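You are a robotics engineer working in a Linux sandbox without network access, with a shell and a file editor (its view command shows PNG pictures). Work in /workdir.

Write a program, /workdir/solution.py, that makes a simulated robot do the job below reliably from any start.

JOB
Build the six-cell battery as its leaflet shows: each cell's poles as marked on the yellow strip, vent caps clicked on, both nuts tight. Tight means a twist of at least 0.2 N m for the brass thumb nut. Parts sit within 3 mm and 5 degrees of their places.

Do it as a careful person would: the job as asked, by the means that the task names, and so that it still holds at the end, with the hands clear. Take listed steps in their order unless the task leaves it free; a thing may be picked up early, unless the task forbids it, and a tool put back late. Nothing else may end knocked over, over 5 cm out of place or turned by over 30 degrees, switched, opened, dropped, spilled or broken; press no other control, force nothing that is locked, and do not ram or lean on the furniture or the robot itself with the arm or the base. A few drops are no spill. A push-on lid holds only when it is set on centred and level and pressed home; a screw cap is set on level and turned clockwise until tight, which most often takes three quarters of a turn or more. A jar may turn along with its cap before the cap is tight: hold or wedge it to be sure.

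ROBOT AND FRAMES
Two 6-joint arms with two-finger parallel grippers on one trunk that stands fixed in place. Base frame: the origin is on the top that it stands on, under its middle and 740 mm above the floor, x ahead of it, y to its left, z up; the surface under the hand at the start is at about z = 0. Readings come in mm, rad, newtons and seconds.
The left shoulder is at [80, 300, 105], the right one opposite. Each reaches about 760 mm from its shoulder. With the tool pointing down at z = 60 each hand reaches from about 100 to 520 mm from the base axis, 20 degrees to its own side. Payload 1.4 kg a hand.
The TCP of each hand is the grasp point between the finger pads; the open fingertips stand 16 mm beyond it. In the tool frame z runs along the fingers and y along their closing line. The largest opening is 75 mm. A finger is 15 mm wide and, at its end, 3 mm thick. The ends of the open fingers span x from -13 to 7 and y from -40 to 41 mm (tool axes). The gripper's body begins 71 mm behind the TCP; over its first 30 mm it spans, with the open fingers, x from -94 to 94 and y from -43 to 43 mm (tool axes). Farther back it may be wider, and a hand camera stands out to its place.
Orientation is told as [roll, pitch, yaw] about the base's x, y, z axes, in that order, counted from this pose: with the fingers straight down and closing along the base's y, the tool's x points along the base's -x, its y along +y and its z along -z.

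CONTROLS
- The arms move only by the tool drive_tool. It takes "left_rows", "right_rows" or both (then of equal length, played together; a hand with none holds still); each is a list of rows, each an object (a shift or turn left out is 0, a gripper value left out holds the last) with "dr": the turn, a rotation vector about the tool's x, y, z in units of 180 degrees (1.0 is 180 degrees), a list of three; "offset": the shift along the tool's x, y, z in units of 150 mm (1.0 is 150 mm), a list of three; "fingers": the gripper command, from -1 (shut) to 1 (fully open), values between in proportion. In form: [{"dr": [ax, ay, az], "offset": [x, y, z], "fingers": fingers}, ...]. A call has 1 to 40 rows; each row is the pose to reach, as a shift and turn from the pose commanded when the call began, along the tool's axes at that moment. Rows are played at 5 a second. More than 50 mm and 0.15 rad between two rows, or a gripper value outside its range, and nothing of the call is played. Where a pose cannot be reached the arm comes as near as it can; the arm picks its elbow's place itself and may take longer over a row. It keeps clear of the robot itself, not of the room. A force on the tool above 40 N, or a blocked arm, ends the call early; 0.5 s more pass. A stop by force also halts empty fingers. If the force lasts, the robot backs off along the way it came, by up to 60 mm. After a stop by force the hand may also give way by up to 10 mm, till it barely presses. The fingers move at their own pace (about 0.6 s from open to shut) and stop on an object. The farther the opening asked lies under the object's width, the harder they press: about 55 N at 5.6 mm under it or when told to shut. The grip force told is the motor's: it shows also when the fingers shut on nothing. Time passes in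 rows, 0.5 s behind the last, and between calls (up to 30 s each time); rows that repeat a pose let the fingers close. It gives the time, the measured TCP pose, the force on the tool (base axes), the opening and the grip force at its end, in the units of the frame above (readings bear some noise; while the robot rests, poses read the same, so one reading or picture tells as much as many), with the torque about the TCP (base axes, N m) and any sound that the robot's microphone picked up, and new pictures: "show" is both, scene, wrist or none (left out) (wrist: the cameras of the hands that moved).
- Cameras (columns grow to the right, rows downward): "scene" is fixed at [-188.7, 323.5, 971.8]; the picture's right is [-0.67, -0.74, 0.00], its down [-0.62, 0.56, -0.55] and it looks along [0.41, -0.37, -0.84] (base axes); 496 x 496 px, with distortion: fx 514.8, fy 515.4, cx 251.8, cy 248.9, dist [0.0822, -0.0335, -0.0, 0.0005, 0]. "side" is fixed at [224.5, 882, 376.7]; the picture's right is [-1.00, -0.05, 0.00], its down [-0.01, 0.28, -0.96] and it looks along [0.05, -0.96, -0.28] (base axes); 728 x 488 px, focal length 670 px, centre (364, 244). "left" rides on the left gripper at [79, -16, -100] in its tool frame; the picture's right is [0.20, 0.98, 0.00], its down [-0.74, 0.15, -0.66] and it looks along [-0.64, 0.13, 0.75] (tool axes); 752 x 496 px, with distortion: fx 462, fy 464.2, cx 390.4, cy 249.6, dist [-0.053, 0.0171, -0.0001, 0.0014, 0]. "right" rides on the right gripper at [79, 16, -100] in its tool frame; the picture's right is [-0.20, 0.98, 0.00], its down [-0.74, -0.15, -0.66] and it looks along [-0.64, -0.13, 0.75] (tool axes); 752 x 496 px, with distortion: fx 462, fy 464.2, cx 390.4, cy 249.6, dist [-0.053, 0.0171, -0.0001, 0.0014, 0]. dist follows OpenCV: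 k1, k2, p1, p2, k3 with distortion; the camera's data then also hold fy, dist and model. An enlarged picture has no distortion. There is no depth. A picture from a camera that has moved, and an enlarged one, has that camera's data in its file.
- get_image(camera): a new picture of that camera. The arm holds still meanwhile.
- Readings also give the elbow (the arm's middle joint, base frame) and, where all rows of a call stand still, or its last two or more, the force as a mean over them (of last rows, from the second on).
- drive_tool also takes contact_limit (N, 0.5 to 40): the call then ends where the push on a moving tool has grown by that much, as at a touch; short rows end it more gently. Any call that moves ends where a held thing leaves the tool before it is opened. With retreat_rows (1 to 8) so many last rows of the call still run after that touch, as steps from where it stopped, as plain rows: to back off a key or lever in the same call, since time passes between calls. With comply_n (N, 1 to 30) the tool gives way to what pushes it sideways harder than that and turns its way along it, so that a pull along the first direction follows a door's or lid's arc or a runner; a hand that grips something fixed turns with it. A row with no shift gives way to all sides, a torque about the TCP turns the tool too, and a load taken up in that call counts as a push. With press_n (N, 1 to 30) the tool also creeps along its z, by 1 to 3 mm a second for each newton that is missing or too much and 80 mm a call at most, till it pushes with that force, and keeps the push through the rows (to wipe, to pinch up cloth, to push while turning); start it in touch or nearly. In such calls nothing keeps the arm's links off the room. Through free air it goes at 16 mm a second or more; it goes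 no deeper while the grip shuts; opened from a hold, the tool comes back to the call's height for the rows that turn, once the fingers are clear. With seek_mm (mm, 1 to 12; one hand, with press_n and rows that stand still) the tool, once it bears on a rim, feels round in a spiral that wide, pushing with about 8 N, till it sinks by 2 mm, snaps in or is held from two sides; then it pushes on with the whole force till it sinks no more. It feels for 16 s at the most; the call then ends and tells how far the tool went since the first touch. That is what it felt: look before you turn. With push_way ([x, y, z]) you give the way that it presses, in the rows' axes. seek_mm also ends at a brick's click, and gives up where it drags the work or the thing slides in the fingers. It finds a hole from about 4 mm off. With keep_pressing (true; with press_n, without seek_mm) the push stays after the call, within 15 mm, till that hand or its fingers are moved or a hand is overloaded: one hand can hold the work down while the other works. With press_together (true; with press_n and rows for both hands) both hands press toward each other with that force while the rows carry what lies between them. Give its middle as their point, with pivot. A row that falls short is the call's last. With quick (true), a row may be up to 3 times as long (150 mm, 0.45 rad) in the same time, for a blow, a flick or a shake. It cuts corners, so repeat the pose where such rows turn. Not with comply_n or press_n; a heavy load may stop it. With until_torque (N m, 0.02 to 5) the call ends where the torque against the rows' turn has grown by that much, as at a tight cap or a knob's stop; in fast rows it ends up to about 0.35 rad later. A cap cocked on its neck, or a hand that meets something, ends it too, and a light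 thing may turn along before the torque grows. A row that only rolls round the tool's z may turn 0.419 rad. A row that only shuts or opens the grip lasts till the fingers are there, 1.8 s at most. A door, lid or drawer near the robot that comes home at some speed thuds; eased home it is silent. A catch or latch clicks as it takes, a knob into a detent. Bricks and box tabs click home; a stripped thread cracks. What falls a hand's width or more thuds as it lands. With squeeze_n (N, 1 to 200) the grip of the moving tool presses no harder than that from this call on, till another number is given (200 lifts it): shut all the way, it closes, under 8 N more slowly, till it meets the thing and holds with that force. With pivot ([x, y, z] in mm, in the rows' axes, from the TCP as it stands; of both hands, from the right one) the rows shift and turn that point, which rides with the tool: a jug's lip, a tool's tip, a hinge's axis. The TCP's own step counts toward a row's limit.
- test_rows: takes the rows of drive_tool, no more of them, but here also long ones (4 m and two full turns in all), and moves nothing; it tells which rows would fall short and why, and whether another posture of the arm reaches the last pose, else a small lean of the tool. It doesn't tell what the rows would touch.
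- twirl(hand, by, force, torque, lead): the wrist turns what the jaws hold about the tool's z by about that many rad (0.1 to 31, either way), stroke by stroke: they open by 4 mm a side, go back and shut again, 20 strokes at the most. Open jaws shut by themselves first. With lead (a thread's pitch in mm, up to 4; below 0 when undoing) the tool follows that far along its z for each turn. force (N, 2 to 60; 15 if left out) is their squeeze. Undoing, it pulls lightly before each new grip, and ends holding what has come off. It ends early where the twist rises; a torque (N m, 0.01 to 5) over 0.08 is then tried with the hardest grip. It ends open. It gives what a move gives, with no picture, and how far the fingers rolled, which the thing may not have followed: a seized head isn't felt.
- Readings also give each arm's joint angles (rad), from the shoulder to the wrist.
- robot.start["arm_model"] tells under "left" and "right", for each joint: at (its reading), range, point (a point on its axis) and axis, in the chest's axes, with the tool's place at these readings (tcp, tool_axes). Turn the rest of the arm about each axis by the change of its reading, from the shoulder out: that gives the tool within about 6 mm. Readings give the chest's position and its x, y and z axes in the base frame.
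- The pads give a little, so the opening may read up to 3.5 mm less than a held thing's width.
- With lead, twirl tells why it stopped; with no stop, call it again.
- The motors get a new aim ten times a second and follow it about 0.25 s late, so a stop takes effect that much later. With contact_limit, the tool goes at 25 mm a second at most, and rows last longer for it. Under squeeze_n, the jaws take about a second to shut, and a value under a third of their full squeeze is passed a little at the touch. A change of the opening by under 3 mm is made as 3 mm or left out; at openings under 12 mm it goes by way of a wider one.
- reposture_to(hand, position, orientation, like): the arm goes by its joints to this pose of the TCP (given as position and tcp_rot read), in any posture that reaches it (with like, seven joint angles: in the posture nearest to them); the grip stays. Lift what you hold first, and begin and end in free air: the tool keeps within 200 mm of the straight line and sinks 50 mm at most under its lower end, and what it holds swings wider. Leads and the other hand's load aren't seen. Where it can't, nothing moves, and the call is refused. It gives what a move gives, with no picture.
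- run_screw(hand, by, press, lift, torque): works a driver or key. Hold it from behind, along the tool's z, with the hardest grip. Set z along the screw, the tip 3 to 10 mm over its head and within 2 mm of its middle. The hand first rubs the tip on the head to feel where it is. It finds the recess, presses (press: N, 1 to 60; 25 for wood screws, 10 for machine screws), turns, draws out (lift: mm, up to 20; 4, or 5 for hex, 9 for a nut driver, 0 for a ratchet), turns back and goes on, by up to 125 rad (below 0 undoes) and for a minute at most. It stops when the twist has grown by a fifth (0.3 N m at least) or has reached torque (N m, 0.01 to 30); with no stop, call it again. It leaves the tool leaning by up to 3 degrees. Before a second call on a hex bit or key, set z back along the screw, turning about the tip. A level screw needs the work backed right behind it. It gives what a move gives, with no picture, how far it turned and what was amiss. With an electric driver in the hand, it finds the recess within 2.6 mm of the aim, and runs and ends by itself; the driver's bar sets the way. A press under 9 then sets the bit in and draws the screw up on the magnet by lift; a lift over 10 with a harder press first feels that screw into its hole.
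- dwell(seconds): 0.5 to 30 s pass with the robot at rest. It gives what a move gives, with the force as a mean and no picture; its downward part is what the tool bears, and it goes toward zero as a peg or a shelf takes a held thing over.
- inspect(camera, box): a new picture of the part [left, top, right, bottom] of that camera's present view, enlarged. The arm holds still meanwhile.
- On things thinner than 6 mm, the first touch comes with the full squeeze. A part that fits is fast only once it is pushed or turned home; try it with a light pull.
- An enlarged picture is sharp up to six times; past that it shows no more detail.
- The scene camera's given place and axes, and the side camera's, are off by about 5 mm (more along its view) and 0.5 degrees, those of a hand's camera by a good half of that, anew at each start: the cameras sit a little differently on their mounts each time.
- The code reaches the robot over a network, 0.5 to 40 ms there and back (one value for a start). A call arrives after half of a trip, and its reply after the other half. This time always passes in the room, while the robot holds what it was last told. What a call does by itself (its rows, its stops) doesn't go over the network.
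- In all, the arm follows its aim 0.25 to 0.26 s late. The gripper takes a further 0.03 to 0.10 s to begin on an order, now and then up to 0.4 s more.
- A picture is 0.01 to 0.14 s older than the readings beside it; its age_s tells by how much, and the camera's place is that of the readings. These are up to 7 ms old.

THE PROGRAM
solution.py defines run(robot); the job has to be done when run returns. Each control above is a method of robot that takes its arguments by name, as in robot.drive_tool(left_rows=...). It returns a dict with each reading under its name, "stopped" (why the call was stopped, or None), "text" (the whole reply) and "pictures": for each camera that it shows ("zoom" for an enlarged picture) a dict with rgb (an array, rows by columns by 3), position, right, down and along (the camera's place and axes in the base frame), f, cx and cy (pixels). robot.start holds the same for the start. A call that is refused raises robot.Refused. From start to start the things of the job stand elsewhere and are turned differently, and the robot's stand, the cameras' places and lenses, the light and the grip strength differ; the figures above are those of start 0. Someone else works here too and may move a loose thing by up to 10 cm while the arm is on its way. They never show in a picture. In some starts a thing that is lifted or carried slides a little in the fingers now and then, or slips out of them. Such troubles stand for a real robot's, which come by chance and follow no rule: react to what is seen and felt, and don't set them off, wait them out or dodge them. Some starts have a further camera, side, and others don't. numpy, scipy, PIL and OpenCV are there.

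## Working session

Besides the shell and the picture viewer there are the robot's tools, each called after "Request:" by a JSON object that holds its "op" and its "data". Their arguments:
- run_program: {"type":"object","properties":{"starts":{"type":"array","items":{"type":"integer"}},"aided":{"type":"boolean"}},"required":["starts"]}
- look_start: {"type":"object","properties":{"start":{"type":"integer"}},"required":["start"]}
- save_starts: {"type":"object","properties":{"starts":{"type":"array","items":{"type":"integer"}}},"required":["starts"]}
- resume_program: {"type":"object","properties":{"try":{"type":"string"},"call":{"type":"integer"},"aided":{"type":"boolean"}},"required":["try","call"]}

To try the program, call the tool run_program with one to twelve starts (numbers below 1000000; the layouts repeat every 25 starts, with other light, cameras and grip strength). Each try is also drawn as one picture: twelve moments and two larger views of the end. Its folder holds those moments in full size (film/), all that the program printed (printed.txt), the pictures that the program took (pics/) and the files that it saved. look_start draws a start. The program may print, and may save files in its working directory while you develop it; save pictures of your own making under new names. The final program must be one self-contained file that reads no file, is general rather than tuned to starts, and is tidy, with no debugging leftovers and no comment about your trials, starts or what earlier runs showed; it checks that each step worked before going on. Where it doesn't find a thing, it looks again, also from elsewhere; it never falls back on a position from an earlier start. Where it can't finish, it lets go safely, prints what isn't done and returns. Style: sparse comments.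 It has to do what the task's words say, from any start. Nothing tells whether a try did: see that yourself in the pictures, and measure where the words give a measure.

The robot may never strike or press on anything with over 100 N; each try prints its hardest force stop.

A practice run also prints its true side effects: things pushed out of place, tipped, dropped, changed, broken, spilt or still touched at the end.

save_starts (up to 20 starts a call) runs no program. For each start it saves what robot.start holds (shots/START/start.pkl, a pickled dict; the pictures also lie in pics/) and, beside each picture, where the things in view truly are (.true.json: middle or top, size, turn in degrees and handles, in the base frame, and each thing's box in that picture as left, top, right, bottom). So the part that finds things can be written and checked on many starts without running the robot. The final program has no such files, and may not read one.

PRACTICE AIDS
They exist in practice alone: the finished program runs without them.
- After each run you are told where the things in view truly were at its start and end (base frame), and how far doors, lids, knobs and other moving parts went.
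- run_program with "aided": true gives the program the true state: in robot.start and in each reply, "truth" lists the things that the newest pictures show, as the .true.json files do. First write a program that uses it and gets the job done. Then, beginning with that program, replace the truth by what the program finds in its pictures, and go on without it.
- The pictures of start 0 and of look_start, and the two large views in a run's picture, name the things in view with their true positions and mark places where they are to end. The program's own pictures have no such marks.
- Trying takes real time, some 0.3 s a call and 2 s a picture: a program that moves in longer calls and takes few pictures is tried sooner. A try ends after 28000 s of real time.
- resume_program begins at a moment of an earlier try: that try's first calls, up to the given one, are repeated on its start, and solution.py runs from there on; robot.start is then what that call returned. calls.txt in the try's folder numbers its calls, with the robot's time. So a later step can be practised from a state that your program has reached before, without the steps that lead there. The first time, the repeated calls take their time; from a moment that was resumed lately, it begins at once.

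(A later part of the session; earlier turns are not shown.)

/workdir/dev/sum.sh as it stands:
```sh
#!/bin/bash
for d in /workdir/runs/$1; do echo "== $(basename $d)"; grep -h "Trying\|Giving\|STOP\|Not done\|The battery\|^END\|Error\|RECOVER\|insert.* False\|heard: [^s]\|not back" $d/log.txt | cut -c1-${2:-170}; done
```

```bash
cd /workdir && cat src/60_world.py; sed -n 1,275p src/20_shapes.py | grep -n -i "finger" 
```

```text
# ---------------------------------------------------------------- the table and what stands on it

COUNT = dict(leaflet=1, carrier=1, cell=6, cover=1, link=5, cap=6, nut=2)
WEIGHT = dict(cell=1.5, cover=0.8, link=0.2, cap=0.02, nut=0.5)
# To find a part: its telling stuff, the least area of that (mm2), turns to try, how far to look round it, in what steps.
CLUES = dict(leaflet=(PAPER, 9000, np.arange(-24, 25, 8), (70, 130), 14), carrier=(BLUE, 2500, np.arange(0, 180, 8), (100, 20), 10),
             cell=(RED, 120, np.arange(0, 360, 20), (8, 8), 4), cover=(BLACK, 450, np.arange(0, 180, 9), (30, 6), 6),
             link=(ORANGE, 90, np.arange(0, 180, 15), (5, 5), 2.5), cap=(YELLOW, 60, [0], (4, 4), 2),
             nut=(BRASS, 100, [0], (8, 8), 2))
# How a part that has fallen over can lie on the table: the axes that it tips about, and the angles.
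FALLEN = dict(cell=([X, -X, Y, -Y], [90]), cap=([Y], [90, 180]), nut=([Y], [47, 90, 180]), link=([X], [90, 180]), cover=([X], [120]))


def tipped(kind, angles):
    return [SHAPES[kind].laid(axis, deg) for deg in angles for axis in FALLEN[kind][0][:4 if deg else 1]]


def corners(box):
    return np.array([(x, y, z) for x in box[[0, 3]] for y in box[[1, 4]] for z in box[[2, 5]]])


class Thing(Frame):
    """A part. Its pose counts from its holder: a hand, another part, or (None) the table."""

    def __init__(self, belief, kind, T, cov):
        super().__init__(belief, T, cov)
        self.kind, self.shape, self.holder, self.lost, self.fit = kind, SHAPES[kind], None, False, None
        self.failures = self.moves = self.sightings = self.misses = 0

    def guess(self):
        return super().guess() if self.holder is None else self.holder.guess() @ super().guess()

    def where(self):
        return self.T if self.holder is None else self.holder.where() @ self.T

    def pass_to(self, holder):
        self.become(self.guess() if holder is None else holder.guess().inv() @ self.guess())
        self.holder = holder

    def middle(self):
        return move(self.where(), self.shape.middle)

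    def fallen(self):
        return lean(self.where()) > 20 * DEG

    def resting(self, mm, deg, up=0.05, tilt=0.05):
        """The covariance of a part that may have slid and turned on the table."""
        A = adjoint(inv(self.where()) @ pose(self.middle()))
        return A @ spread((mm, mm, up), (tilt, tilt, deg)) @ A.T

    def sliding(self, mm, deg):
        """The covariance of a held part that may have slid between the fingers."""
        A = adjoint(inv(self.T) @ pose(6 * Z))
        return A @ spread((mm, 1, mm), (3, deg, 3)) @ A.T


class Floor:
    """Which squares of the table have been seen bare, or covered by something that is no part."""
    STEP, ORIGIN = 10.0, np.array([-90.0, -900])

    def __init__(self):
        self.grid = np.dstack([np.moveaxis(np.indices((88, 180)), 0, -1) * self.STEP + self.ORIGIN, np.zeros((88, 180))])
        self.votes, self.searched = np.zeros((88, 180)), np.zeros((2, 88, 180))
        self.lo, self.hi = np.array([-999, -440.0]), np.array([600, 440.0])
        self.survey()

    def at(self, layer, P):
        i = np.clip(np.rint((P[..., :2] - self.ORIGIN) / self.STEP), 0, np.array(layer.shape) - 1).astype(int)
        return layer[i[..., 0], i[..., 1]]

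    def inside(self, mm):
        return ((self.grid[..., :2] > self.lo + mm) & (self.grid[..., :2] < self.hi - mm)).all(-1)

    def near(self, thing, mm):
        middle, size, angle = cv2.minAreaRect(np.float32(move(thing.where(), thing.shape.bulk)[:, :2]))
        P = move(inv(flat(*middle, angle * DEG)), self.grid)[..., :2]
        return norm(np.maximum(abs(P) - np.array(size) / 2, 0)) < mm

    def take(self, view, eye, unhidden):
        P = move(inv(eye), self.grid)
        uv, coarse = view.pixels(P), norm(P) / view.focal[0]
        seen = (P[..., 2] > 30) & (view.at(unhidden, uv) > 0) & (norm(P) < 4 * eye[2, 3]) & (coarse < 6)
        t = tint(view.at(view.rgb, uv))
        wood = (abs(t[..., 0] - 0.225) < 0.06) & (abs(t[..., 1] - 0.47) < 0.115) & (t[..., 2] > -1.1)
        self.votes = np.clip(self.votes + seen * np.where(wood, 1.5, -1), -2, 3)
        free = cv2.erode(unhidden, np.ones((15, 15)))
        for searched, height in zip(self.searched, (10, LID)):
            P = move(inv(eye), self.grid + height * Z)
            sharp = np.clip(1.9 - norm(P) / view.focal[0], 0, 1) * np.clip(2 * (eye[2, 3] - height) / norm(P), 0, 1)
            searched += (P[..., 2] > 30) * view.at(free, view.pixels(P)) * sharp
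        self.survey()

    def survey(self):
        """The table's bounds, beyond which walls may stand, and the heights to keep above."""
        bare = cv2.morphologyEx(np.uint8(self.votes > 0), cv2.MORPH_OPEN, np.ones((3, 3)))
        _, patch, stats, _ = cv2.connectedComponentsWithStats(cv2.dilate(bare, np.ones((7, 7))))
        bare = bare & (stats[patch, 4] > 500)
        if bare.sum() > 500:
            xs, ys = np.nonzero(bare.sum(1) > 7)[0], np.nonzero(bare.sum(0) > 7)[0]
            self.lo[1], self.hi = min(self.grid[0, ys[0], 1] - 4, -440), np.maximum(self.grid[xs[-1], ys[-1], :2] + 4, (600, 440))
        covered = np.uint8(self.inside(15) & (self.votes < 0) & (self.grid[..., 0] > 180))
        solid = cv2.morphologyEx(covered, cv2.MORPH_OPEN, np.ones((5, 5)))
        self.height = np.where(solid, 100 + 20 * cv2.distanceTransform(solid, cv2.DIST_L2, 3), 0)
        self.apart = np.minimum(cv2.distanceTransform(1 - solid, cv2.DIST_L2, 5), 99) * self.STEP - 5
        self.height = cv2.dilate(self.height, np.ones((9, 9)))


class World:
    def __init__(self, belief):
        self.belief, self.things, self.floor, self.upsets = belief, [], Floor(), []
        self.strip, self.marks = 0.0, np.zeros((2, 6))
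        self.scales = {kind: Numbers(belief, np.eye(1) * (0.15 / shape.size) ** 2) for kind, shape in SHAPES.items()}
        self.scales['link'].shift(0.008)

    def all(self, kind):
        return [t for t in self.things if t.kind == kind and not t.lost]

    def loose(self, kind):
        return [t for t in self.all(kind) if t.holder is None]

    def missing(self):
        return [kind for kind, count in COUNT.items() if len(self.all(kind)) < count]

    def shown(self):
        return [t for t in self.things if not t.lost and not getattr(t.holder, 'lost', False)]

    def forget(self, thing):
        thing.lost = True
        if thing.sightings > 2:
            self.upsets.append((thing.middle()[:2], 250))
        self.floor.searched[:, self.floor.near(thing, 110)] = 0
        if thing.kind != 'carrier':
            self.things.remove(thing)
            thing.drop()

    def upset(self, place):
        """Whether things hereabouts may have fallen over."""
        return any(norm(place[:2] - middle) < radius for middle, radius in self.upsets)

    def others(self, eye, but=None):
        return [(t.shape, inv(eye) @ t.where()) for t in self.shown() if t is not but]

    def fit(self, view, camera, thing, extra=0):
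        eye = camera()
        guess = eye.inv() @ thing.guess()
        sight, scale = move(guess.T, thing.shape.key), self.scales[thing.kind]
        far, ray = norm(sight), np.r_[sight @ guess.T[:3, :3], 0, 0, 0]
        guess = Guess(pose(scale.value * sight) @ guess.T, guess.A + np.outer(ray, scale.A))
        blur = spread(far / 900, 0.08 + far / 3000) + np.outer(ray, ray) * (0.2 * far / view.focal[0] / thing.shape.size) ** 2
        fit = Fit(view, thing.shape, guess.T, self.belief.cov(guess) + blur + extra, self.others(eye.T, thing))
        fit.guess, fit.blur = guess, blur
        fit.good = fit.count >= 20 and fit.surprise < 40 and fit.score > min(0.42 + 0.006 * fit.surprise, 0.52)
        return fit

    def accept(self, thing, fit):
        self.belief.learn(fit.guess, fit.pull, fit.info, fit.blur)
        thing.fit, thing.misses, thing.sightings = fit, 0, thing.sightings + 1

    def see(self, view, camera, most=9, wanted=()):
        """Fits the known things that show. Returns those that fitted and those that are plainly not there."""
        eye, sizes = inv(camera().T), {}
        for thing in self.shown():
            thing.fit = None
            uv = view.pixels(move(eye @ thing.where(), thing.shape.edges[::5, :3]))
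            shows = view.at(view.clear, uv) > 0
            if (shows.mean() > 0.1 or thing in wanted and shows.sum() > 3) and (thing.kind != 'leaflet' or view.fixed):
                sizes[thing] = norm(np.ptp(uv[shows], axis=0)) * (1.5 if thing.kind == 'carrier' else 1)
        chosen = sorted(sizes, key=lambda t: (t not in wanted, -sizes[t]))[:most]
        good, failed = [], []
        for thing in sorted(chosen, key=lambda t: (t.kind == 'leaflet', -sizes[t])):
            if sizes[thing] > 14:
                fit = self.fit(view, camera, thing)
                (good if fit.good else failed).append(thing)
                if fit.good:
                    self.accept(thing, fit)
        gone = []
        for thing in failed:
            fit = self.fit(view, camera, thing)
            ways = ([thing.resting(7, 8 if thing.shape.size < 100 else 3)] if thing.holder is None else
                    [thing.sliding(3, 8), thing.sliding(8, 18)] if isinstance(thing.holder, Arm) else [])
            for wider in ways:
                if not fit.good and fit.share > 0.3:
                    wide = self.fit(view, camera, thing, wider)
                    if wide.good and wide.score > max(0.6, fit.score + 0.1):
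                        thing.loosen(wider)
                        fit = wide
            if fit.good:
                self.accept(thing, fit)
                good.append(thing)
            elif fit.share > 0.5 and sizes[thing] > 20:
                thing.misses += 1
                gone += [thing] * bool(fit.score < 0.36 or thing.misses > 3)
        return good, gone

    def find(self, view, camera, kinds):
        """Looks for parts that aren't known yet, wherever their colour shows. A cell that lies may show its black end alone."""
        found, clues = [], [(kind, *CLUES[kind][:2]) for kind in kinds] + [('cell', BLACK, 200)] * ('cell' in kinds)
        for kind, stuff, least in clues:
            weight = view.like(stuff)
            if kind in ('leaflet', 'carrier'):
                weight = cv2.morphologyEx(weight, cv2.MORPH_CLOSE, np.ones((5, 5)))
            for uv, area in sorted(zip(*view.spots(weight, 12)), key=lambda spot: -spot[1])[:14 * (len(self.belief.free) > 11)]:
                eye, ray = camera().T, view.rays(uv)
                down = -(eye[:3, :3] @ ray)[2]
                far = (eye[2, 3] - SHAPES[kind].key[2]) / max(down, 1e-3)
                place, area = move(eye, ray * far), area * (far / view.focal[0]) ** 2
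                upset = kind in FALLEN and kind in self.missing() and self.upset(place)
                if down < 0.25 or far < 40 or area < least / (1 + upset) or norm(place[:2]) > 950 or place[0] > 740:
                    continue
                if stuff != CLUES[kind][0] and not upset:
                    continue
                likely = kind in self.missing() and min([norm(t.middle() - place) for t in self.shown()], default=0) < 350 or kind == 'carrier'
                if kind != 'leaflet' and (far > (0.8, 1.6)[bool(likely)] * view.focal[0] * (1 + SHAPES[kind].size / 40) or area > 25 * least):
                    continue
                first, explained = np.inf, False
                for other in self.shown():
                    T = inv(eye) @ other.where()
                    (depth,), (made_of,) = other.shape.cast(inv(T)[:3, 3], ray[None] @ T[:3, :3], -1.5)
                    sure = other.fit is not None and other.fit.score > 0.6
                    alike = made_of == stuff or sure and (other.kind == kind or {made_of, stuff} == {YELLOW, BRASS})
                    if other.kind == 'carrier' and depth < np.inf:  # its strip
                        x, y, z = abs(move(inv(T), depth * ray))
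                        alike |= x < 130 and 29 < y < 34 and 11 < z < 40
                    explained |= depth < far + 400 if alike else depth < far + 8 and (made_of == PAPER or not upset)
                    first = min(first, depth)
                if explained:
                    continue
                thing = self.try_out(view, camera, kind, stuff, ray, upset, max(eye[2, 3] - first * down, 0))
                if thing:
                    found.append(self.enter(thing))
                    if COUNT[kind] == 1:
                        break
        return found

    def placings(self, view, eye, kind, stuff, ray, rests, height):
        """Poses on that ray in which a part's colours match the picture, the best first."""
        shape, (yaws, reach, step) = SHAPES[kind], CLUES[kind][2:]
        near = [(s, T) for s, T in self.others(eye) if norm(np.cross(ray, move(T, s.middle))) < s.size + 2 * shape.size]
        shifts = np.mgrid[-reach[0]:reach[0] + 1:step, -reach[1]:reach[1] + 1:step].reshape(2, -1).T
        way, tries = eye[:3, :3] @ ray, []

        def onto_ray(yaw, rest, key):
            T = flat(0, 0, yaw * DEG, height)
            key = move(T @ rest, key)
            T[:2, 3] = (eye[:3, 3] + way * (key[2] - eye[2, 3]) / way[2] - key)[:2]
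            return T

        for rest in rests:
            lying = kind in FALLEN and lean(rest) > 0
            for yaw in np.arange(0, 360, np.diff(yaws)[0] if len(yaws) > 1 else 30) if lying and (len(yaws) > 1 or lean(rest) < 3) else yaws:
                T = onto_ray(yaw, rest, shape.key)
                line = Outline(view, shape, inv(eye) @ T @ rest, near, 100, cut=False)
                if len(line.P) > 15 and (line.inner == stuff).sum() > 2 * lying - 1:
                    T = onto_ray(yaw, rest, line.P[line.inner == stuff].mean(0)) if lying else T
                    uv, n, _ = line.project(view, inv(eye) @ T @ rest)
                    spots = view.pixels(move(inv(eye) @ T, move(rest, line.P) + np.c_[shifts, 0 * shifts[:, 0]][:, None]))
                    score = line.match(view, spots, n, max(1.5, 0.6 * step * view.focal[0] / norm(move(T @ rest, shape.key) - eye[:3, 3])))
                    tries += [(score[i], T @ flat(*shifts[i]) @ rest) for i in np.argsort(-score)[:1 + (shape.size > 100)]]
        return [T for score, T in sorted(tries, key=lambda t: -t[0]) if score > 0.4]

    def try_out(self, view, camera, kind, stuff, ray, upset, height, least=0.62):
        """A part on that ray that fits the picture, if any. Where things are upset it may lie, lean, or be at that height."""
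        shape, (yaws, _, step), eye = SHAPES[kind], CLUES[kind][2:], camera().T
        groups = [([pose(R=turn(Y * 29 * DEG * (kind == 'leaflet')))], 0, False, 3 if shape.size > 100 else 2)]
        if upset:
            groups += [([rest], 0, False, 2) for rest in tipped(kind, FALLEN[kind][1])]
            groups += [(tipped(kind, (0, 30, 60, 90, 120, 180)), h, True, 6) for h in {0, height * (height > 4)}]
        thing, best = Thing(self.belief, kind, np.eye(4), np.zeros((6, 6))), None
        for rests, h, loose, count in groups:
            handicap = loose * (0.04 if shape.size > 50 else 0.1)
            tries = self.placings(view, eye, kind, stuff, ray, rests, h)[:count] if least + handicap < 0.9 else []
            while tries:
                thing.T = tries.pop(0)
                turning = 0.6 * np.diff(yaws)[0] if len(yaws) > 1 else 18 if 0 < lean(thing.T) < 3 else 0.1
                cov = thing.resting(1.2 * step, turning, *(8, 15) * loose) + spread(0, (0, kind == 'leaflet', 0))
                thing.restart(thing.T, cov)
                fit = self.fit(view, camera, thing)
                if loose and fit.score > 0.3:
                    thing.restart(eye @ fit.T, cov := cov / 4)
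                    fit = self.fit(view, camera, thing)
                lowest = move(eye @ fit.T, shape.edges[:, :3])[:, 2].min()
                if fit.good and fit.share > 0.45 and fit.score - handicap > least and (not loose or -5 < lowest < h + 25):
                    best, least = (fit, thing.T, cov), fit.score - handicap + 0.01
                    if kind == 'carrier':
                        tries += [thing.T @ flat(*fit.shift[[0, 1, 5]]) @ flat(k * PITCH, 0) for k in (-1, 0, 1)]
        if best is None:
            return thing.drop()
        thing.restart(*best[1:])
        thing.loosen(thing.resting(60, 10))
        self.accept(thing, best[0])
        return thing

    def rethink(self, view, camera, thing):
        """From afar a small part that has fallen over looks like one that stands; a near picture tells."""
        thing.lost, ray = True, unit(move(inv(camera().T), thing.middle()))
        height = move(thing.where(), thing.shape.bulk)[:, 2].min()
        least = max(thing.fit.score + 0.05, 0.62) if thing.fit else 0.62
        other = self.try_out(view, camera, thing.kind, CLUES[thing.kind][0], ray, True, max(height, 0), least)
        thing.lost = False
        if other and other.where()[:3, 2] @ thing.where()[:3, 2] < 0.94:
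            self.forget(thing)
            self.enter(other)
        elif other:
            other.drop()

    def enter(self, thing):
        """Adds a newly found part; a known one that it overlaps must have been moved."""
        around = self.floor.near(thing, 15 + 0.6 * min(thing.shape.hi[2], 110))
        self.floor.votes[around] = np.maximum(self.floor.votes[around], 0)
        same = [t for t in self.things if t.kind == thing.kind]
        if same and thing.kind == 'carrier':
            flip = flat(0, 0, np.pi * (same[0].T[:2, 0] @ thing.T[:2, 0] < 0))
            same[0].become(thing.guess() @ flip)
            same[0].lost, same[0].fit = False, thing.fit
            thing.drop()
            return same[0]
        same.sort(key=lambda other: norm(other.middle() - thing.middle()))
        stale = [other for other in same if other.holder is None and other.fit is None]
        if same and norm(same[0].middle() - thing.middle()) < 0.9 * min(thing.shape.hi - thing.shape.lo):
            if same[0] not in stale or not same[0].misses:
                thing.drop()
                return same[0]
            self.forget(same[0])
        elif stale and len(same) > COUNT[thing.kind]:
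            self.forget(stale[0])
        self.things.append(thing)
        return thing

    def unhidden(self, view, eye):
        layer = view.clear.copy()
        for thing in self.shown():
            T, shape = inv(eye) @ thing.where(), thing.shape
            for box in shape.hull if thing.kind in ('carrier', 'cover') else [np.r_[shape.lo, shape.hi]]:
                view.hide(move(T, corners(box)), 3, layer)
        return layer

    def read_strip(self, view, eye, carrier):
        """Counts on which long side the yellow strip shows, and which of its marks are red."""
        ring = 7.6 * np.array([(1, 0, 1), (1, 0, -1), (-1, 0, 1), (-1, 0, -1)]) / 2 ** 0.5
        xs = (np.arange(6) - 2.5) * PITCH
        for k, side in enumerate((-1, 1)):
            marks = np.c_[xs, np.full(6, 31.6 * side), np.full(6, 25.3)]
            P = move(inv(eye) @ carrier.where(), marks[:, None] + np.r_[ring, 16 * np.array([X, -X])])
            rays = unit(P).reshape(-1, 3)
            depth = np.min([s.cast(inv(T)[:3, 3], rays @ T[:3, :3])[0] for s, T in self.others(eye)], 0).reshape(6, 6)
            facing = -side * unit(P) @ (inv(eye) @ carrier.where())[:3, 1]
            uv = view.pixels(P)
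            shows = (depth > norm(P) - 2) & (view.at(view.clear, uv) > 0) & (facing * view.focal[0] / norm(P) > 0.2)
            t = tint(view.at(view.rgb, uv))
            yellow = shows * np.clip((t[..., 1] - 0.5) * 4, -1, 1)
            self.strip -= side * yellow[:, 4:].sum()
            self.marks[k] += (shows * np.clip((t[..., 0] - 0.5) * 4, -1, 1))[:, :4].sum(1) * (yellow[:, 4:].sum() > 0)
5:WOOD, BLUE, THREAD, RED, BLACK, CREAM, STEEL, ORANGE, COPPER, YELLOW, BRASS, CLEAR, DARK, PAPER, FINGER, GLOSS = range(16)
228:# One finger, y counted from its inner face: the outline that its camera sees, and two convex pieces that hold it.
229:FINGER_LINE = np.array([(6.2, 22.5, -47.6), (6.1, 7.7, -11.5), (5.9, 2.6, 16), (5.9, 0.1, 16), (-4.9, 0.1, 16),
231:FINGER_PIECES = [np.array([(6, 0, 16), (6, 2.7, 16), (-5, 0, 16), (-5, 2.7, 16), (6, 0, -12), (6, 7.8, -12), (-30, 0, -12),
237:def finger_shape(opening):
241:        line = (FINGER_LINE + (0, opening / 2, 0)) * (1, side, 1)
243:            s.border(a, b, unit(X - Z), FINGER, WOOD, out)
259:FINGER_BALLS = np.vstack([beads((4.5, 1.4, 14.6, 1.5), (2.5, 4, -11, 4), (-3, 13, -52, 12)),
```

```bash
cd /workdir && dev/sum.sh '037*' 200; cat dev/t42.py dev/t43.py dev/t61.py dev/replay.py
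```

```text
== 037_start140
  insert 340-349 0.4s vent cap 2 False off [1.47 3.85 0.58 0.  ] rel [-0.27  1.44  3.85] F [-0.4  0.4  6.7] q [ 1.04  0.87  0.62  1.19 -0.27 -0.52]
The battery is built.
END 929 1567.7 real 2255
== 037_start141
  insert 584-592 0.7s the cover False off [ 1.24 18.89  0.6   0.03] rel [ 0.51  1.16 18.89] F [0.9 0.7 4.5] q [0.76 0.37 1.17 1.13 0.32 0.66]
  insert 595-604 1.0s the cover False off [ 1.92 19.67  0.97  0.03] rel [-1.93 -0.02 19.67] F [-0.4 -3.1  1.1] q [0.76 0.38 1.15 1.16 0.32 0.66]
  insert 607-619 1.0s the cover False off [ 3.   19.48  0.59  0.43] rel [-1.58  2.58 19.48] F [2.1 0.8 3.6] q [0.76 0.39 1.14 1.16 0.33 0.68]
  insert 622-630 0.7s the cover False off [ 4.64 17.34  1.02  0.11] rel [-3.98 -2.35 17.35] F [0.3 0.1 4.3] q [0.76 0.36 1.18 1.14 0.32 0.65]
  insert 633-646 1.0s the cover False off [ 2.62 18.97  0.87  0.44] rel [-1.97  1.74 18.97] F [-1.7  0.2  3.7] q [0.76 0.39 1.14 1.16 0.34 0.66]
The battery is built.
END 1005 1656.2 real 2408
== 037_start142
   STOP 214 stopped in row 5 (right hand): the held thing left the tool; the commanded pose is now the measured one
Trying again: the right arm was stopped: stopped in row 5 (right hand): the held thing left the tool; the commanded pose is now the measured one
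RECOVER 214 387.9 [('right', array([ 125., -178.,  165.]), 0.0)]
  insert 391-397 0.4s vent cap 4 False off [0.71 6.67 0.54 0.  ] rel [-0.7   0.1   6.67] F [-0.2 -0.6  5.3] q [ 0.7   0.14  1.76  1.29  0.26 -1.56]
  insert 399-405 0.4s vent cap 4 False off [1.35 7.9  1.55 0.  ] rel [ 1.2  -0.61  7.9 ] F [-0.3 -0.4  5. ] q [ 0.7   0.12  1.76  1.29  0.25 -1.63]
  insert 407-413 0.4s vent cap 4 False off [0.75 5.91 1.84 0.  ] rel [0.58 0.5  5.91] F [ 0.1 -0.7  6.9] q [ 0.7   0.13  1.77  1.28  0.27 -1.64]
  insert 415-420 0.4s vent cap 4 False off [1.59 7.04 2.41 0.  ] rel [ 1.41 -0.75  7.04] F [-0.9 -0.2  5.7] q [ 0.7   0.13  1.77  1.29  0.26 -1.68]
  insert 422-429 0.4s vent cap 4 False off [0.91 6.2  0.83 0.  ] rel [-0.85  0.31  6.2 ] F [-0.9 -0.8  5.6] q [ 0.7   0.13  1.77  1.28  0.27 -1.58]
  insert 431-436 0.3s vent cap 4 False off [1.03 8.72 1.46 0.  ] rel [ 0.73 -0.72  8.72] F [-0.5 -0.3  4.4] q [ 0.69  0.12  1.77  1.29  0.25 -1.62]
  insert 438-445 0.4s vent cap 4 False off [1.18 6.   0.9  0.  ] rel [ 1.03 -0.58  6.  ] F [-0.4 -0.8  4.8] q [ 0.7   0.14  1.76  1.28  0.28 -1.59]
Trying again: vent cap 4 does not go in
RECOVER 447 719.4 [('right', array([231., -37., 127.]), 14.5)]
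  insert 453-459 0.4s vent cap 4 False off [1.34 6.01 1.8  0.  ] rel [-0.86  1.04  6.01] F [0.8 1.  7.3] q [ 0.7   0.13  1.77  1.28  0.27 -1.62]
  insert 461-468 0.3s vent cap 4 False off [1.26 6.59 1.21 0.  ] rel [-0.78  1.    6.58] F [-0.4 -0.3  4.8] q [ 0.7   0.12  1.78  1.27  0.26 -1.63]
  insert 470-478 0.3s vent cap 4 False off [1.12 6.21 1.88 0.  ] rel [ 1.13 -0.11  6.21] F [-1.   0.2  5.1] q [ 0.7   0.13  1.78  1.27  0.27 -1.65]
  insert 480-486 0.4s vent cap 4 False off [0.97 6.96 1.57 0.  ] rel [ 0.97 -0.13  6.95] F [-1.7  0.1  3.8] q [ 0.7   0.12  1.78  1.27  0.26 -1.65]
  insert 488-495 0.4s vent cap 4 False off [1.22 7.   0.88 0.  ] rel [ 1.19 -0.3   6.99] F [-0.7 -0.7  5.8] q [ 0.7   0.13  1.77  1.28  0.26 -1.59]
  insert 497-503 0.4s vent cap 4 False off [0.53 8.51 1.12 0.  ] rel [ 0.52 -0.17  8.51] F [-0.2 -0.2  4.5] q [ 0.7   0.11  1.77  1.28  0.25 -1.59]
  insert 505-514 0.4s vent cap 4 False off [1.05 6.08 0.51 0.  ] rel [ 0.96 -0.45  6.08] F [0.9 1.3 6. ] q [ 0.7   0.13  1.77  1.27  0.27 -1.57]
Trying again: vent cap 4 does not go in
RECOVER 516 787.6 [('right', array([231., -37., 127.]), 14.5)]
Trying again: the right arm fell short of its aim
RECOVER 556 874.2 [('right', array([  55., -447.,   52.]), 38.4)]
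The battery is built.
END 1186 2006.1 real 3180
== 037_start162
Trying again: no free way for the right arm
RECOVER 377 576.5 [('right', array([ 276., -138.,  178.]), 26.7)]
Trying again: no free way for the right arm
RECOVER 379 587.9 [('right', array([ 277., -138.,  188.]), 40.5)]
Trying again: no free way for the right arm
RECOVER 381 604.1 [('right', array([ 278., -138.,  197.]), 40.5)]
Trying again: no free way for the right arm
RECOVER 383 619.6 [('right', array([ 278., -139.,  206.]), 40.5)]
Trying again: the right arm fell short of its aim
RECOVER 395 667.3 [('right', array([ -18., -285.,   35.]), 24.6)]
Trying again: the right arm fell short of its aim
RECOVER 401 688.6 [('right', array([ -23., -289.,   43.]), 19.5)]
Trying again: no way to take the cap as it now lies
RECOVER 406 705.3 [('right', array([ -57., -288.,   73.]), 40.5)]
Trying again: the right arm fell short of its aim
RECOVER 413 742.9 [('right', array([ -30., -289.,   50.]), 19.5)]
Trying again: no free way for the right arm
RECOVER 415 744.1 [('right', array([ -30., -289.,   52.]), 19.5)]
Giving up: no cap can be brought to its place
RECOVER 424 814.5 [('left', array([  -4., -124.,  168.]), 39.6)]
Not done: vent cap 3 is not in place; link 1-2 is not in place; link 3-4 is not in place; link 5-6 is not in place; link 2-3 is not in place; link 4-5 is not in place; the cover is not in place; thumb
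END 429 822.8 real 1130
== 037_start163
   STOP 67 stopped in row 5 (right hand): the held thing left the tool; the commanded pose is now the measured one
Trying again: the right arm was stopped: stopped in row 5 (right hand): the held thing left the tool; the commanded pose is now the measured one
RECOVER 67 138.0 [('right', array([ 95., -76., 179.]), 0.0)]
   STOP 403 stopped in row 3 (right hand): the held thing left the tool; the commanded pose is now the measured one
Trying again: the right arm was stopped: stopped in row 3 (right hand): the held thing left the tool; the commanded pose is now the measured one
RECOVER 403 674.4 [('right', array([ 624., -444.,   62.]), 0.0)]
Trying again: the fingers missed the cap
RECOVER 425 716.7 [('right', array([ 648., -444.,   26.]), 0.0)]
Trying again: the cap was not seen well
RECOVER 439 735.5 [('right', array([ 537., -390.,   77.]), 41.0)]
Trying again: no cap can be brought to its place
RECOVER 443 744.7 [('right', array([ 552., -486.,  185.]), 41.0)]
Trying again: no cap can be brought to its place
RECOVER 447 755.2 [('right', array([ 595., -313.,  201.]), 41.0)]
Trying again: no cap can be brought to its place
RECOVER 451 761.6 [('right', array([ 588., -387.,  237.]), 41.0)]
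Trying again: no cap can be brought to its place
RECOVER 455 773.2 [('right', array([ 600., -469.,  284.]), 41.0)]
Trying again: no cap can be brought to its place
RECOVER 459 780.2 [('right', array([ 433., -501.,  178.]), 41.0)]
Trying again: no cap can be brought to its place
RECOVER 463 785.6 [('right', array([ 407., -376.,  202.]), 41.0)]
    if D.n>D.most or D.troubles>D.patience: raise SystemError('too long')
SystemError: too long
END 465 787.5 real 1033
== 037_start164
   STOP 187 stopped in row 6 (left hand): the held thing left the tool; the commanded pose is now the measured one
   SOUND 187 heard: thud
Trying again: the left arm was stopped: stopped in row 6 (left hand): the held thing left the tool; the commanded pose is now the measured one
RECOVER 187 304.9 [('left', array([ 212., -129.,  167.]), 0.0)]
Trying again: no way to take the cap as it now lies
RECOVER 197 348.5 [('left', array([ 236., -193.,   73.]), 37.0)]
Trying again: out of the right arm's reach
RECOVER 331 550.6 [('right', array([355.,   6., 184.]), 14.4)]
Trying again: no cap can be brought to its place
RECOVER 356 586.2 [('right', array([ 177., -149.,  213.]), 40.2)]
Trying again: the cap does not lie as it did
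RECOVER 360 597.0 [('right', array([ 189., -331.,   78.]), 37.2)]
Trying again: the fingers did not get round the cap
RECOVER 373 619.3 [('right', array([ 159., -268.,   26.]), 36.8)]
Trying again: the fingers did not get round the cap
RECOVER 388 641.4 [('right', array([ 158., -270.,   26.]), 36.8)]
Trying again: the fingers did not get round the cap
RECOVER 402 662.6 [('right', array([ 156., -270.,   25.]), 36.8)]
Trying again: the fingers did not get round the cap
RECOVER 418 685.0 [('right', array([ 155., -270.,   26.]), 37.0)]
Trying again: the fingers did not get round the cap
RECOVER 433 716.5 [('right', array([ 159., -265.,   26.]), 37.0)]
    if D.n>D.most or D.troubles>D.patience: raise SystemError('too long')
SystemError: too long
END 435 719.9 real 937
from replay import *
for f in sys.argv[1:]:
    job=load(f); job.planner.__dict__.setdefault('askew',False); P=job.planner
    places=next(l for ps in job.steps if (l:=[p for p in ps if not p.part]))
    t=time.time(); cost,arm,part,targets,later=job.loosely(lambda:P.choose(job.world.loose(places[0].kind),places))
    print(f,time.time()-t,cost,part and np.isfinite(cost) and (arm.name,part.kind,part.T[:3,3],[(p.name,p.where()[:3,3]) for p in targets]),P.spare,P.askew)
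from replay import *
job=load(sys.argv[1]); P=job.planner; W=job.world
kind=sys.argv[2]; p=np.array(sys.argv[3:5],float); part=min(W.all(kind),key=lambda t:norm(t.where()[:2,3]-p))
print([(t.kind,t.where()[:3,3],round(yaw_of(t.where())/DEG)) for t in W.things if norm(t.where()[:2,3]-p)<300],W.floor.lo,W.floor.hi)
names=['own','table','walls','clutter','other','pole']
for askew in (False,True):
  P.askew=askew
  for arm in job.rig.arms:
    grips=P.grips(part); rises=P.rises(kind,0); out=[]
    for s,S in enumerate(grips.turns):
        for g,G in enumerate(grips.poses):
            T=part.where()@S; q,room=arm.solve(T@G)
            if room<0: continue
            Q,le=arm.column(T[None],G[None],rises); gp=job.space.gaps(arm,Q[0],grips.widths[g]+4,None,part); k=gp.min(0).argmin()
            out.append((gp.min(),arm.name,askew,s,grips.tilts[g],round(float(room),2),q,(le[0]/DEG).round(),gp.min(1).round(1),names[k] if k<6 else k))
    for o in sorted(out,key=lambda o:-o[0])[:4]: print(*o)
from replay import *
for n,p in ((137,(-10,-291)),(138,(134,-303)),(138,(635,-447)),(139,(130,-338))):
  for off in ((0,0),(-5,0),(5,0)):
    job=load('/tmp/sv%d.pkl'%n); W=job.world; rig=job.rig; P=job.planner; arm=rig.arms[1]; rig.view_from_above=lambda *a,**k:None
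    job.lay_out()
    part=min(W.all('cap'),key=lambda t:norm(t.where()[:2,3]-p))
    for pl,c in zip(job.steps[0]+job.steps[1],W.all('cell')): c.holder=pl.base(); c.T=pl.T; pl.part=c
    arm.stand.T=pose((*off,0))@arm.stand.T
    t=time.time(); cost,a,_,targets,later=job.loosely(lambda:P.choose([part],job.steps[2])); t=time.time()-t
    if np.isinf(cost): print(n,off,'INF %.1f'%t); continue
    grips=P.grips(part); c=P.at_part(a,part)+later; s,g=np.unravel_index(c.argmin(),c.shape); G=grips.poses[g]; T=part.where()@grips.turns[s]
    a.opening=38; rises=P.rises('cap',0); Q=job.line(a,T,G,rises); own=a.own_gaps(Q,*a.balls(Q,30))
    notes=[]
    def travel(arm,q,*k,**kw):
        try: notes.append(round(18*job.space.route(arm,q)[1]))
        except Trouble: notes.append('X')
        arm.q=q
    rig.travel=travel
    job.sight(a,T,G,rises[2]+45,move(T,part.shape.key)); eye=a.where()@a.mount.T; Pp=move(inv(eye),move(T,part.shape.key)); notes.append((Pp[:2]/Pp[2]).round(2))
    travel(a,Q[2]); a.q=Q[-1]; a.held=part; part.holder=a; part.T=inv(G); a.width=16; a.opening=0; travel(a,PARK)
    print(n,off,'%.1fs cost %.1f'%(t,cost),a.name,P.spare,P.askew,'tilt',grips.tilts[g],'slant %.0f'%np.degrees(np.arcsin(G[2,1])),'w %.1f'%grips.widths[g],targets[0].name,own.round(),notes,flush=True)
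from lib import *
import json
class Fake:
    def __init__(s,d):
        s.d=d; calls=[l.split() for l in open(d+'/calls.txt') if l.split()[0].isdigit()]
        s.log=ld(d+'/log.pkl'); first=s.log[0]['n']
        ns=[int(c[0]) for c in calls if c[3] in('get_image','inspect') and int(c[0])>=first-1]
        fs=sorted(glob.glob(d+'/pics/*.png'),key=lambda f:int(os.path.basename(f).split('_')[0])); fs=[f for f in fs if not os.path.basename(f).startswith('000')]
        s.files=dict(zip(ns[::-1],fs[::-1])); s.n=None
    def shot(s):
        f=s.files[s.n]; j=json.load(open(f[:-4]+'.json')); j['rgb']=cv2.imread(f)[:,:,::-1]; return j
    def get_image(s,camera): return dict(pictures={camera:s.shot()})
    def inspect(s,camera,box): return dict(pictures=dict(zoom=s.shot()))
    def goto(s,job,n):
        s.n=n; job.rig.robot=s; last=None
        for a in job.rig.arms:
            e=[l for l in s.log if l['arm']==a.name and l['n']<n]
            if e:
                if abs(a.q-e[-1]['q']).max()>2e-4: a.slack.fade(0.); a.slack.T=np.eye(4); a.slack.loosen(a.SLACK)
                a.q,a.width=e[-1]['q'],e[-1]['w']
        name=os.path.basename(s.files[n])[:-4].split('_',1)[1]
        return {a.name:a for a in job.rig.arms}.get(name)
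def load(f):
    job,n=ldz(f)
    for t in job.world.things: t.shape=SHAPES[t.kind]; t.__dict__.setdefault('misses',0); t.__dict__.setdefault('sightings',5)
    job.world.__dict__.setdefault('upsets',[])
    for a in job.rig.arms: a.__dict__.setdefault('adrift',False); a.__dict__.setdefault('refused',[])
    return job
```

```bash
cd /workdir && sed -n 1,30p src/20_shapes.py; sed -n 120,275p src/20_shapes.py; cat dev/lib.py
```

```text
# ---------------------------------------------------------------- the parts' shapes (mm)

WOOD, BLUE, THREAD, RED, BLACK, CREAM, STEEL, ORANGE, COPPER, YELLOW, BRASS, CLEAR, DARK, PAPER, FINGER, GLOSS = range(16)

PITCH, FLOOR, RIM, STUD, STUD_TOP = 42.0, 7.6, 45.5, 143.0, 143.0
LID, COLLAR, NOZZLE, POST_TOP, POST = 90.0, 93.0, 96.3, 105.0, 17.5
LINK_TOP, PLATE = 23.0, 5.0


class Shape:
    """A part's solids, and sample points on the edges that show in a picture."""

    def __init__(self, step):
        self.step, self.boxes, self.rods, self.edges = step, [], [], []

    def _add(self, P, along, n1, n2, radius, inner, outer, hint):
        rows = [np.broadcast_to(np.asarray(v, float), P.shape) for v in (along, n1, n2, hint)]
        self.edges.append(np.c_[P, *rows, np.tile([radius, inner, outer], (len(P), 1))])

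    def _dots(self, a, b):
        a, b = np.asarray(a, float), np.asarray(b, float)
        n = max(1, round(norm(b - a) / self.step))
        return a + ((np.arange(n) + 0.5) / n)[:, None] * (b - a), unit(b - a)

    def corner(self, a, b, n1, n2, stuff, radius=0.0):
        self._add(*self._dots(a, b), n1, n2, radius, stuff, -1, np.add(n1, n2))

    def border(self, a, b, face, inner, outer, outward):
        crease = f1 & f2 & (outer < 0)
        keep = (f1 | f2 | side) & ~(crease & (radius > 0.6)) & (norm(np.cross(along, view)) > 0.15)
        keep &= (outer < 0) | ((n1 * view).sum(1) < -0.2)
        P = P + np.abs(radius)[:, None] * np.where(crease[:, None], unit(hint), out)
        return P[keep], along[keep], out[keep], inner[keep], np.where(crease, inner, outer)[keep]


def cell_shape():
    s = Shape(3.0)
    s.box((-16, -26, 0), (16, 26, 78), CREAM, 1.5, [Z])
    s.box((-16, -10, 78), (16, 10, LID), CREAM, 0.5, [Y, -Y, -Z])
    s.rod(0, 0, LID, NOZZLE - 2, 4.5, CREAM, False)
    s.rod(0, 0, LID, NOZZLE, 3.0, CREAM, False)
    s.disc((0, 0, NOZZLE), 2.5, Z, DARK, CREAM)
    for k, stuff in ((-1, RED), (1, BLACK)):
        s.box((-16, 10 * k, 78), (16, 26 * k, LID), stuff, 0.5, [-k * Y, -Z])
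        s.border((-16, 10 * k, LID), (16, 10 * k, LID), Z, stuff, CREAM, -k * Y)
        s.border((-16, 26 * k, 78.2), (16, 26 * k, 78.2), k * Y, stuff, CREAM, -Z)
        for j in (-1, 1):
            s.border((16 * j, 10 * k, 78), (16 * j, 10 * k, LID), j * X, stuff, CREAM, -k * Y)
            s.border((16 * j, 10 * k, 78.2), (16 * j, 26 * k, 78.2), j * X, stuff, CREAM, -Z)
        s.rod(0, POST * k, LID, COLLAR, 6, stuff, False)
        s.rod(0, POST * k, COLLAR, 100.5, 3.5, STEEL)
        s.rod(0, POST * k, 100.5, POST_TOP, 2.2, STEEL, False)
        s.rim((0, POST * k, POST_TOP), 2, Z, STEEL)
    return s.done((0, -18, 88))


def carrier_shape():
    s = Shape(5.0)
    half, wide = 126.4, 31.4
    s.box((-156, -40, 1.5), (156, 40, FLOOR), BLUE, 0.5, [-Z])
    s.box((-half, -wide, FLOOR), (half, wide, RIM), BLUE, 0, [-Z], False)
    for k in (-1, 1):
        s.solid((-half, wide * k, FLOOR), (half, 26.6 * k, 42.5), BLUE)
        s.solid((-half, wide * k, FLOOR), (half, 30 * k, RIM - 0.5), BLUE)
        s.rod(STUD * k, 0, 12, STUD_TOP - 15, 2.9, STEEL)
    for i in range(7):
        x = (i - 3) * PITCH
        s.solid((max(x - 4.4, -half), -27, FLOOR), (min(x + 4.4, half), 27, 42.5), BLUE)
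    for i in range(6):
        x = (i - 2.5) * PITCH
        for k in (-1, 1):
            s.corner((x + 16.6 * k, -23, 41.5), (x + 16.6 * k, 23, 41.5), -k * X, Z, BLUE)
            s.corner((x - 13, 26.6 * k, 41.5), (x + 13, 26.6 * k, 41.5), -k * Y, Z, BLUE)
    s.step = 1.1
    for k in (-1, 1):
        s.rod(STUD * k, 0, STUD_TOP - 15, STUD_TOP - 2, 2.9, THREAD)
        s.rim((STUD * k, 0, STUD_TOP), 1.8, Z, THREAD)
    return s.done((0, 0, 25))


def link_shape():
    s = Shape(1.5)
    s.box((-29, -7, 0), (29, 7, 3.7), COPPER)
    s.box((-11.9, -6.9, 2.5), (11.9, 6.9, LINK_TOP), ORANGE, 1.5, [-Z])
    for k in (-1, 1):
        s.disc((PITCH / 2 * k, 0, 3.7), 4.3, Z, COPPER, -2, hole=True)
        s.disc((PITCH / 2 * k, 0, 0), 4.3, -Z, COPPER, -2, hole=True)
    return s.done((0, 0, 12))


def cap_shape():
    s = Shape(1.2)
    s.rod(0, 0, 5, 14.5, 7.9, YELLOW)
    s.rod(0, 0, 0, 15.7, 7.5, YELLOW, False)
    s.rim((0, 0, 16.1), 7.9, Z, YELLOW, 1.6)
    s.rim((0, 0, 0), 7.5, -Z, YELLOW)
    s.disc((0, 0, 16.1), 0.9, Z, DARK, YELLOW)
    s.disc((0, 0, 0), 4.7, -Z, YELLOW, YELLOW, hole=True)
    return s.done((0, 0, 9))


def nut_shape():
    s = Shape(1.5)
    s.rod(0, 0, 6.6, 15.4, 12.7, BRASS)
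    s.rod(0, 0, 0, 7, 6.75, BRASS, False)
    s.rim((0, 0, 16), 12.45, Z, GLOSS)
    s.rim((0, 0, 6.3), 12.7, -Z, BRASS)
    s.rim((0, 0, 0.7), 6.75, -Z, BRASS)
    s.step = 3.0
    s.disc((0, 0, 16), 3.3, Z, DARK, GLOSS)
    s.disc((0, 0, 0), 3.1, -Z, DARK, BRASS)
    return s.done((0, 0, 11))


def cover_shape():
    s = Shape(3.0)
    s.box((-49.8, -7.5, 24), (49.8, 7.5, 40), BLACK, 2.0)
    for k in (-1, 1):
        s.box((36.2 * k, -7.4, PLATE - 1), (49.8 * k, 7.4, 25), BLACK, 1.0, [Z, -Z])
        s.disc((STUD * k, 0, PLATE), 4.2, Z, CLEAR, -2, hole=True)
    s.step = 7.0
    s.box((-156, -28, 0), (156, 28, PLATE), CLEAR)
    return s.done((0, 0, 27))


def leaflet_shape():
    s = Shape(10.0)
    s.box((0, -215.5, 0), (2, 215.5, 305), PAPER)
    s.done((0, 0, 152))
    s.hull[0, 3] = s.hi[0] = 90  # its prop
    return s


SHAPES = dict(carrier=carrier_shape(), cell=cell_shape(), cap=cap_shape(), link=link_shape(),
              cover=cover_shape(), nut=nut_shape(), leaflet=leaflet_shape())

# One finger, y counted from its inner face: the outline that its camera sees, and two convex pieces that hold it.
FINGER_LINE = np.array([(6.2, 22.5, -47.6), (6.1, 7.7, -11.5), (5.9, 2.6, 16), (5.9, 0.1, 16), (-4.9, 0.1, 16),
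                        (-17.3, 0.15, 2.5), (-51.9, 2.4, -36.1)])
FINGER_PIECES = [np.array([(6, 0, 16), (6, 2.7, 16), (-5, 0, 16), (-5, 2.7, 16), (6, 0, -12), (6, 7.8, -12), (-30, 0, -12),
                           (-30, 3, -12)]),
                 np.array([(6, 0, -11), (6, 7.7, -11), (-30, 0, -11), (6, 23, -48), (6, 0, -48), (-62, 1, -48), (6, 25, -80),
                           (6, 0, -80), (-80, 1, -70), (-60, 20, -70)])]


def finger_shape(opening):
    s = Shape(1.5)
    s.solid((0, 0, -200), (1, 1, -199), BLACK)
    for side in (-1, 1):
        line = (FINGER_LINE + (0, opening / 2, 0)) * (1, side, 1)
        for a, b, out in zip(line, line[1:], (Y * side, Y * side, Z, -X, -X, -X)):
            s.border(a, b, unit(X - Z), FINGER, WOOD, out)
    return s.done((0, 0, 0))


def camera_mount(side):
    R = np.array([[0.2029, -0.7386, -0.6429], [0.9792, 0.153, 0.1332], [0, -0.6565, 0.7543]])
    return pose((78.65, -16.35 * side, -99.7), square(np.diag([1, side, 1]) @ R @ np.diag([side, 1, 1])))


def beads(*stops):
    """Balls (x, y, z, radius) strung closely along a line of such balls."""
    stops = np.array(stops, float)
    counts = [int(norm(b[:3] - a[:3]) / (a[3] + b[3] + 3) * 1.4) + 1 for a, b in zip(stops, stops[1:])]
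    return np.vstack([np.linspace(a, b, n, endpoint=False) for a, b, n in zip(stops, stops[1:], counts)] + [stops[-1]])


FINGER_BALLS = np.vstack([beads((4.5, 1.4, 14.6, 1.5), (2.5, 4, -11, 4), (-3, 13, -52, 12)),
                          beads((-3.5, 1.4, 14.6, 1.5), (-15, 2.3, 1.5, 2.5), (-46, 5, -35, 5), (-76, 11, -60, 11)),
                          beads((-6, 3, -2, 3), (-28, 12, -50, 12)), [(-50, 12, -56, 11)]])


def hand_balls(side):
    rails = [beads((x, -34, -74, 15), (x, 34, -74, 15)) for x in (-76, -44, -12)]
    return np.vstack(rails + [beads((-44, 0, -105, 34), (-44, 0, -190, 34)), [(-78, 0, -98, 20)],
                              beads((-5, -4 * side, -120, 11), (62, -14 * side, -110, 10)), [(85, -17 * side, -107, 21)]])


POLE_BALLS = beads((-2, 0, 15, 60), (-5, 0, 85, 44), (-150, 0, 620, 32))


def pole_gaps(P):
    x, y, z = np.moveaxis(P, -1, 0)
    return np.hypot(x - np.interp(z, (85, 620), (-4, -150)), y) - np.interp(z, (30, 80, 300), (64, 40, 22))
import sys,glob,pickle,time,os
sys.path.insert(0,'/workdir/dev')
_upto=os.environ.get('UPTO','99')
for _f in sorted(glob.glob('/workdir/src/*.py')):
    if os.path.basename(_f)[:2]<=_upto: exec(compile(open(_f).read(),_f,'exec'))
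from mont import mont
np.set_printoptions(precision=2,suppress=True,linewidth=170)
def ld(f): return pickle.load(open(f,'rb'))
KIND={'blue cell carrier':'carrier','wet cell':'cell','cell link':'link','vent cap':'cap','clear cover':'cover'}
def truth(tr): return [(KIND.get(t['name'],'nut'),flat(*t['centre'][:2],t['yaw']*DEG)) for t in tr]
def canvas(v): 
    im=np.clip(v.rgb[:,:,::-1],0,255).astype(np.uint8).copy(); im[v.clear==0]=im[v.clear==0]//2+np.uint8([60,0,60]); return im
def draw(im,v,fit,txt=None,k=1):
    if not hasattr(fit,'line'): return
    uv=(v.pixels(move(fit.T,fit.line.P))+.5)*k-.5
    for p,h in zip(uv,fit.hit): cv2.circle(im,tuple(np.round(p*16).astype(int)),13,(0,255,0) if h>.5 else (255,0,255),-1,cv2.LINE_AA,4)
    cv2.putText(im,txt or '%.2f'%fit.score,tuple(uv.mean(0).astype(int)+[10,-10]),0,.5,(255,255,0),1,cv2.LINE_AA)
import types,gzip
_m=types.ModuleType('sol'); sys.modules['sol']=_m; _m.__dict__.update(globals())
def ldz(f):
    try: return pickle.load(gzip.open(f))
    except gzip.BadGzipFile: return ld(f)
```

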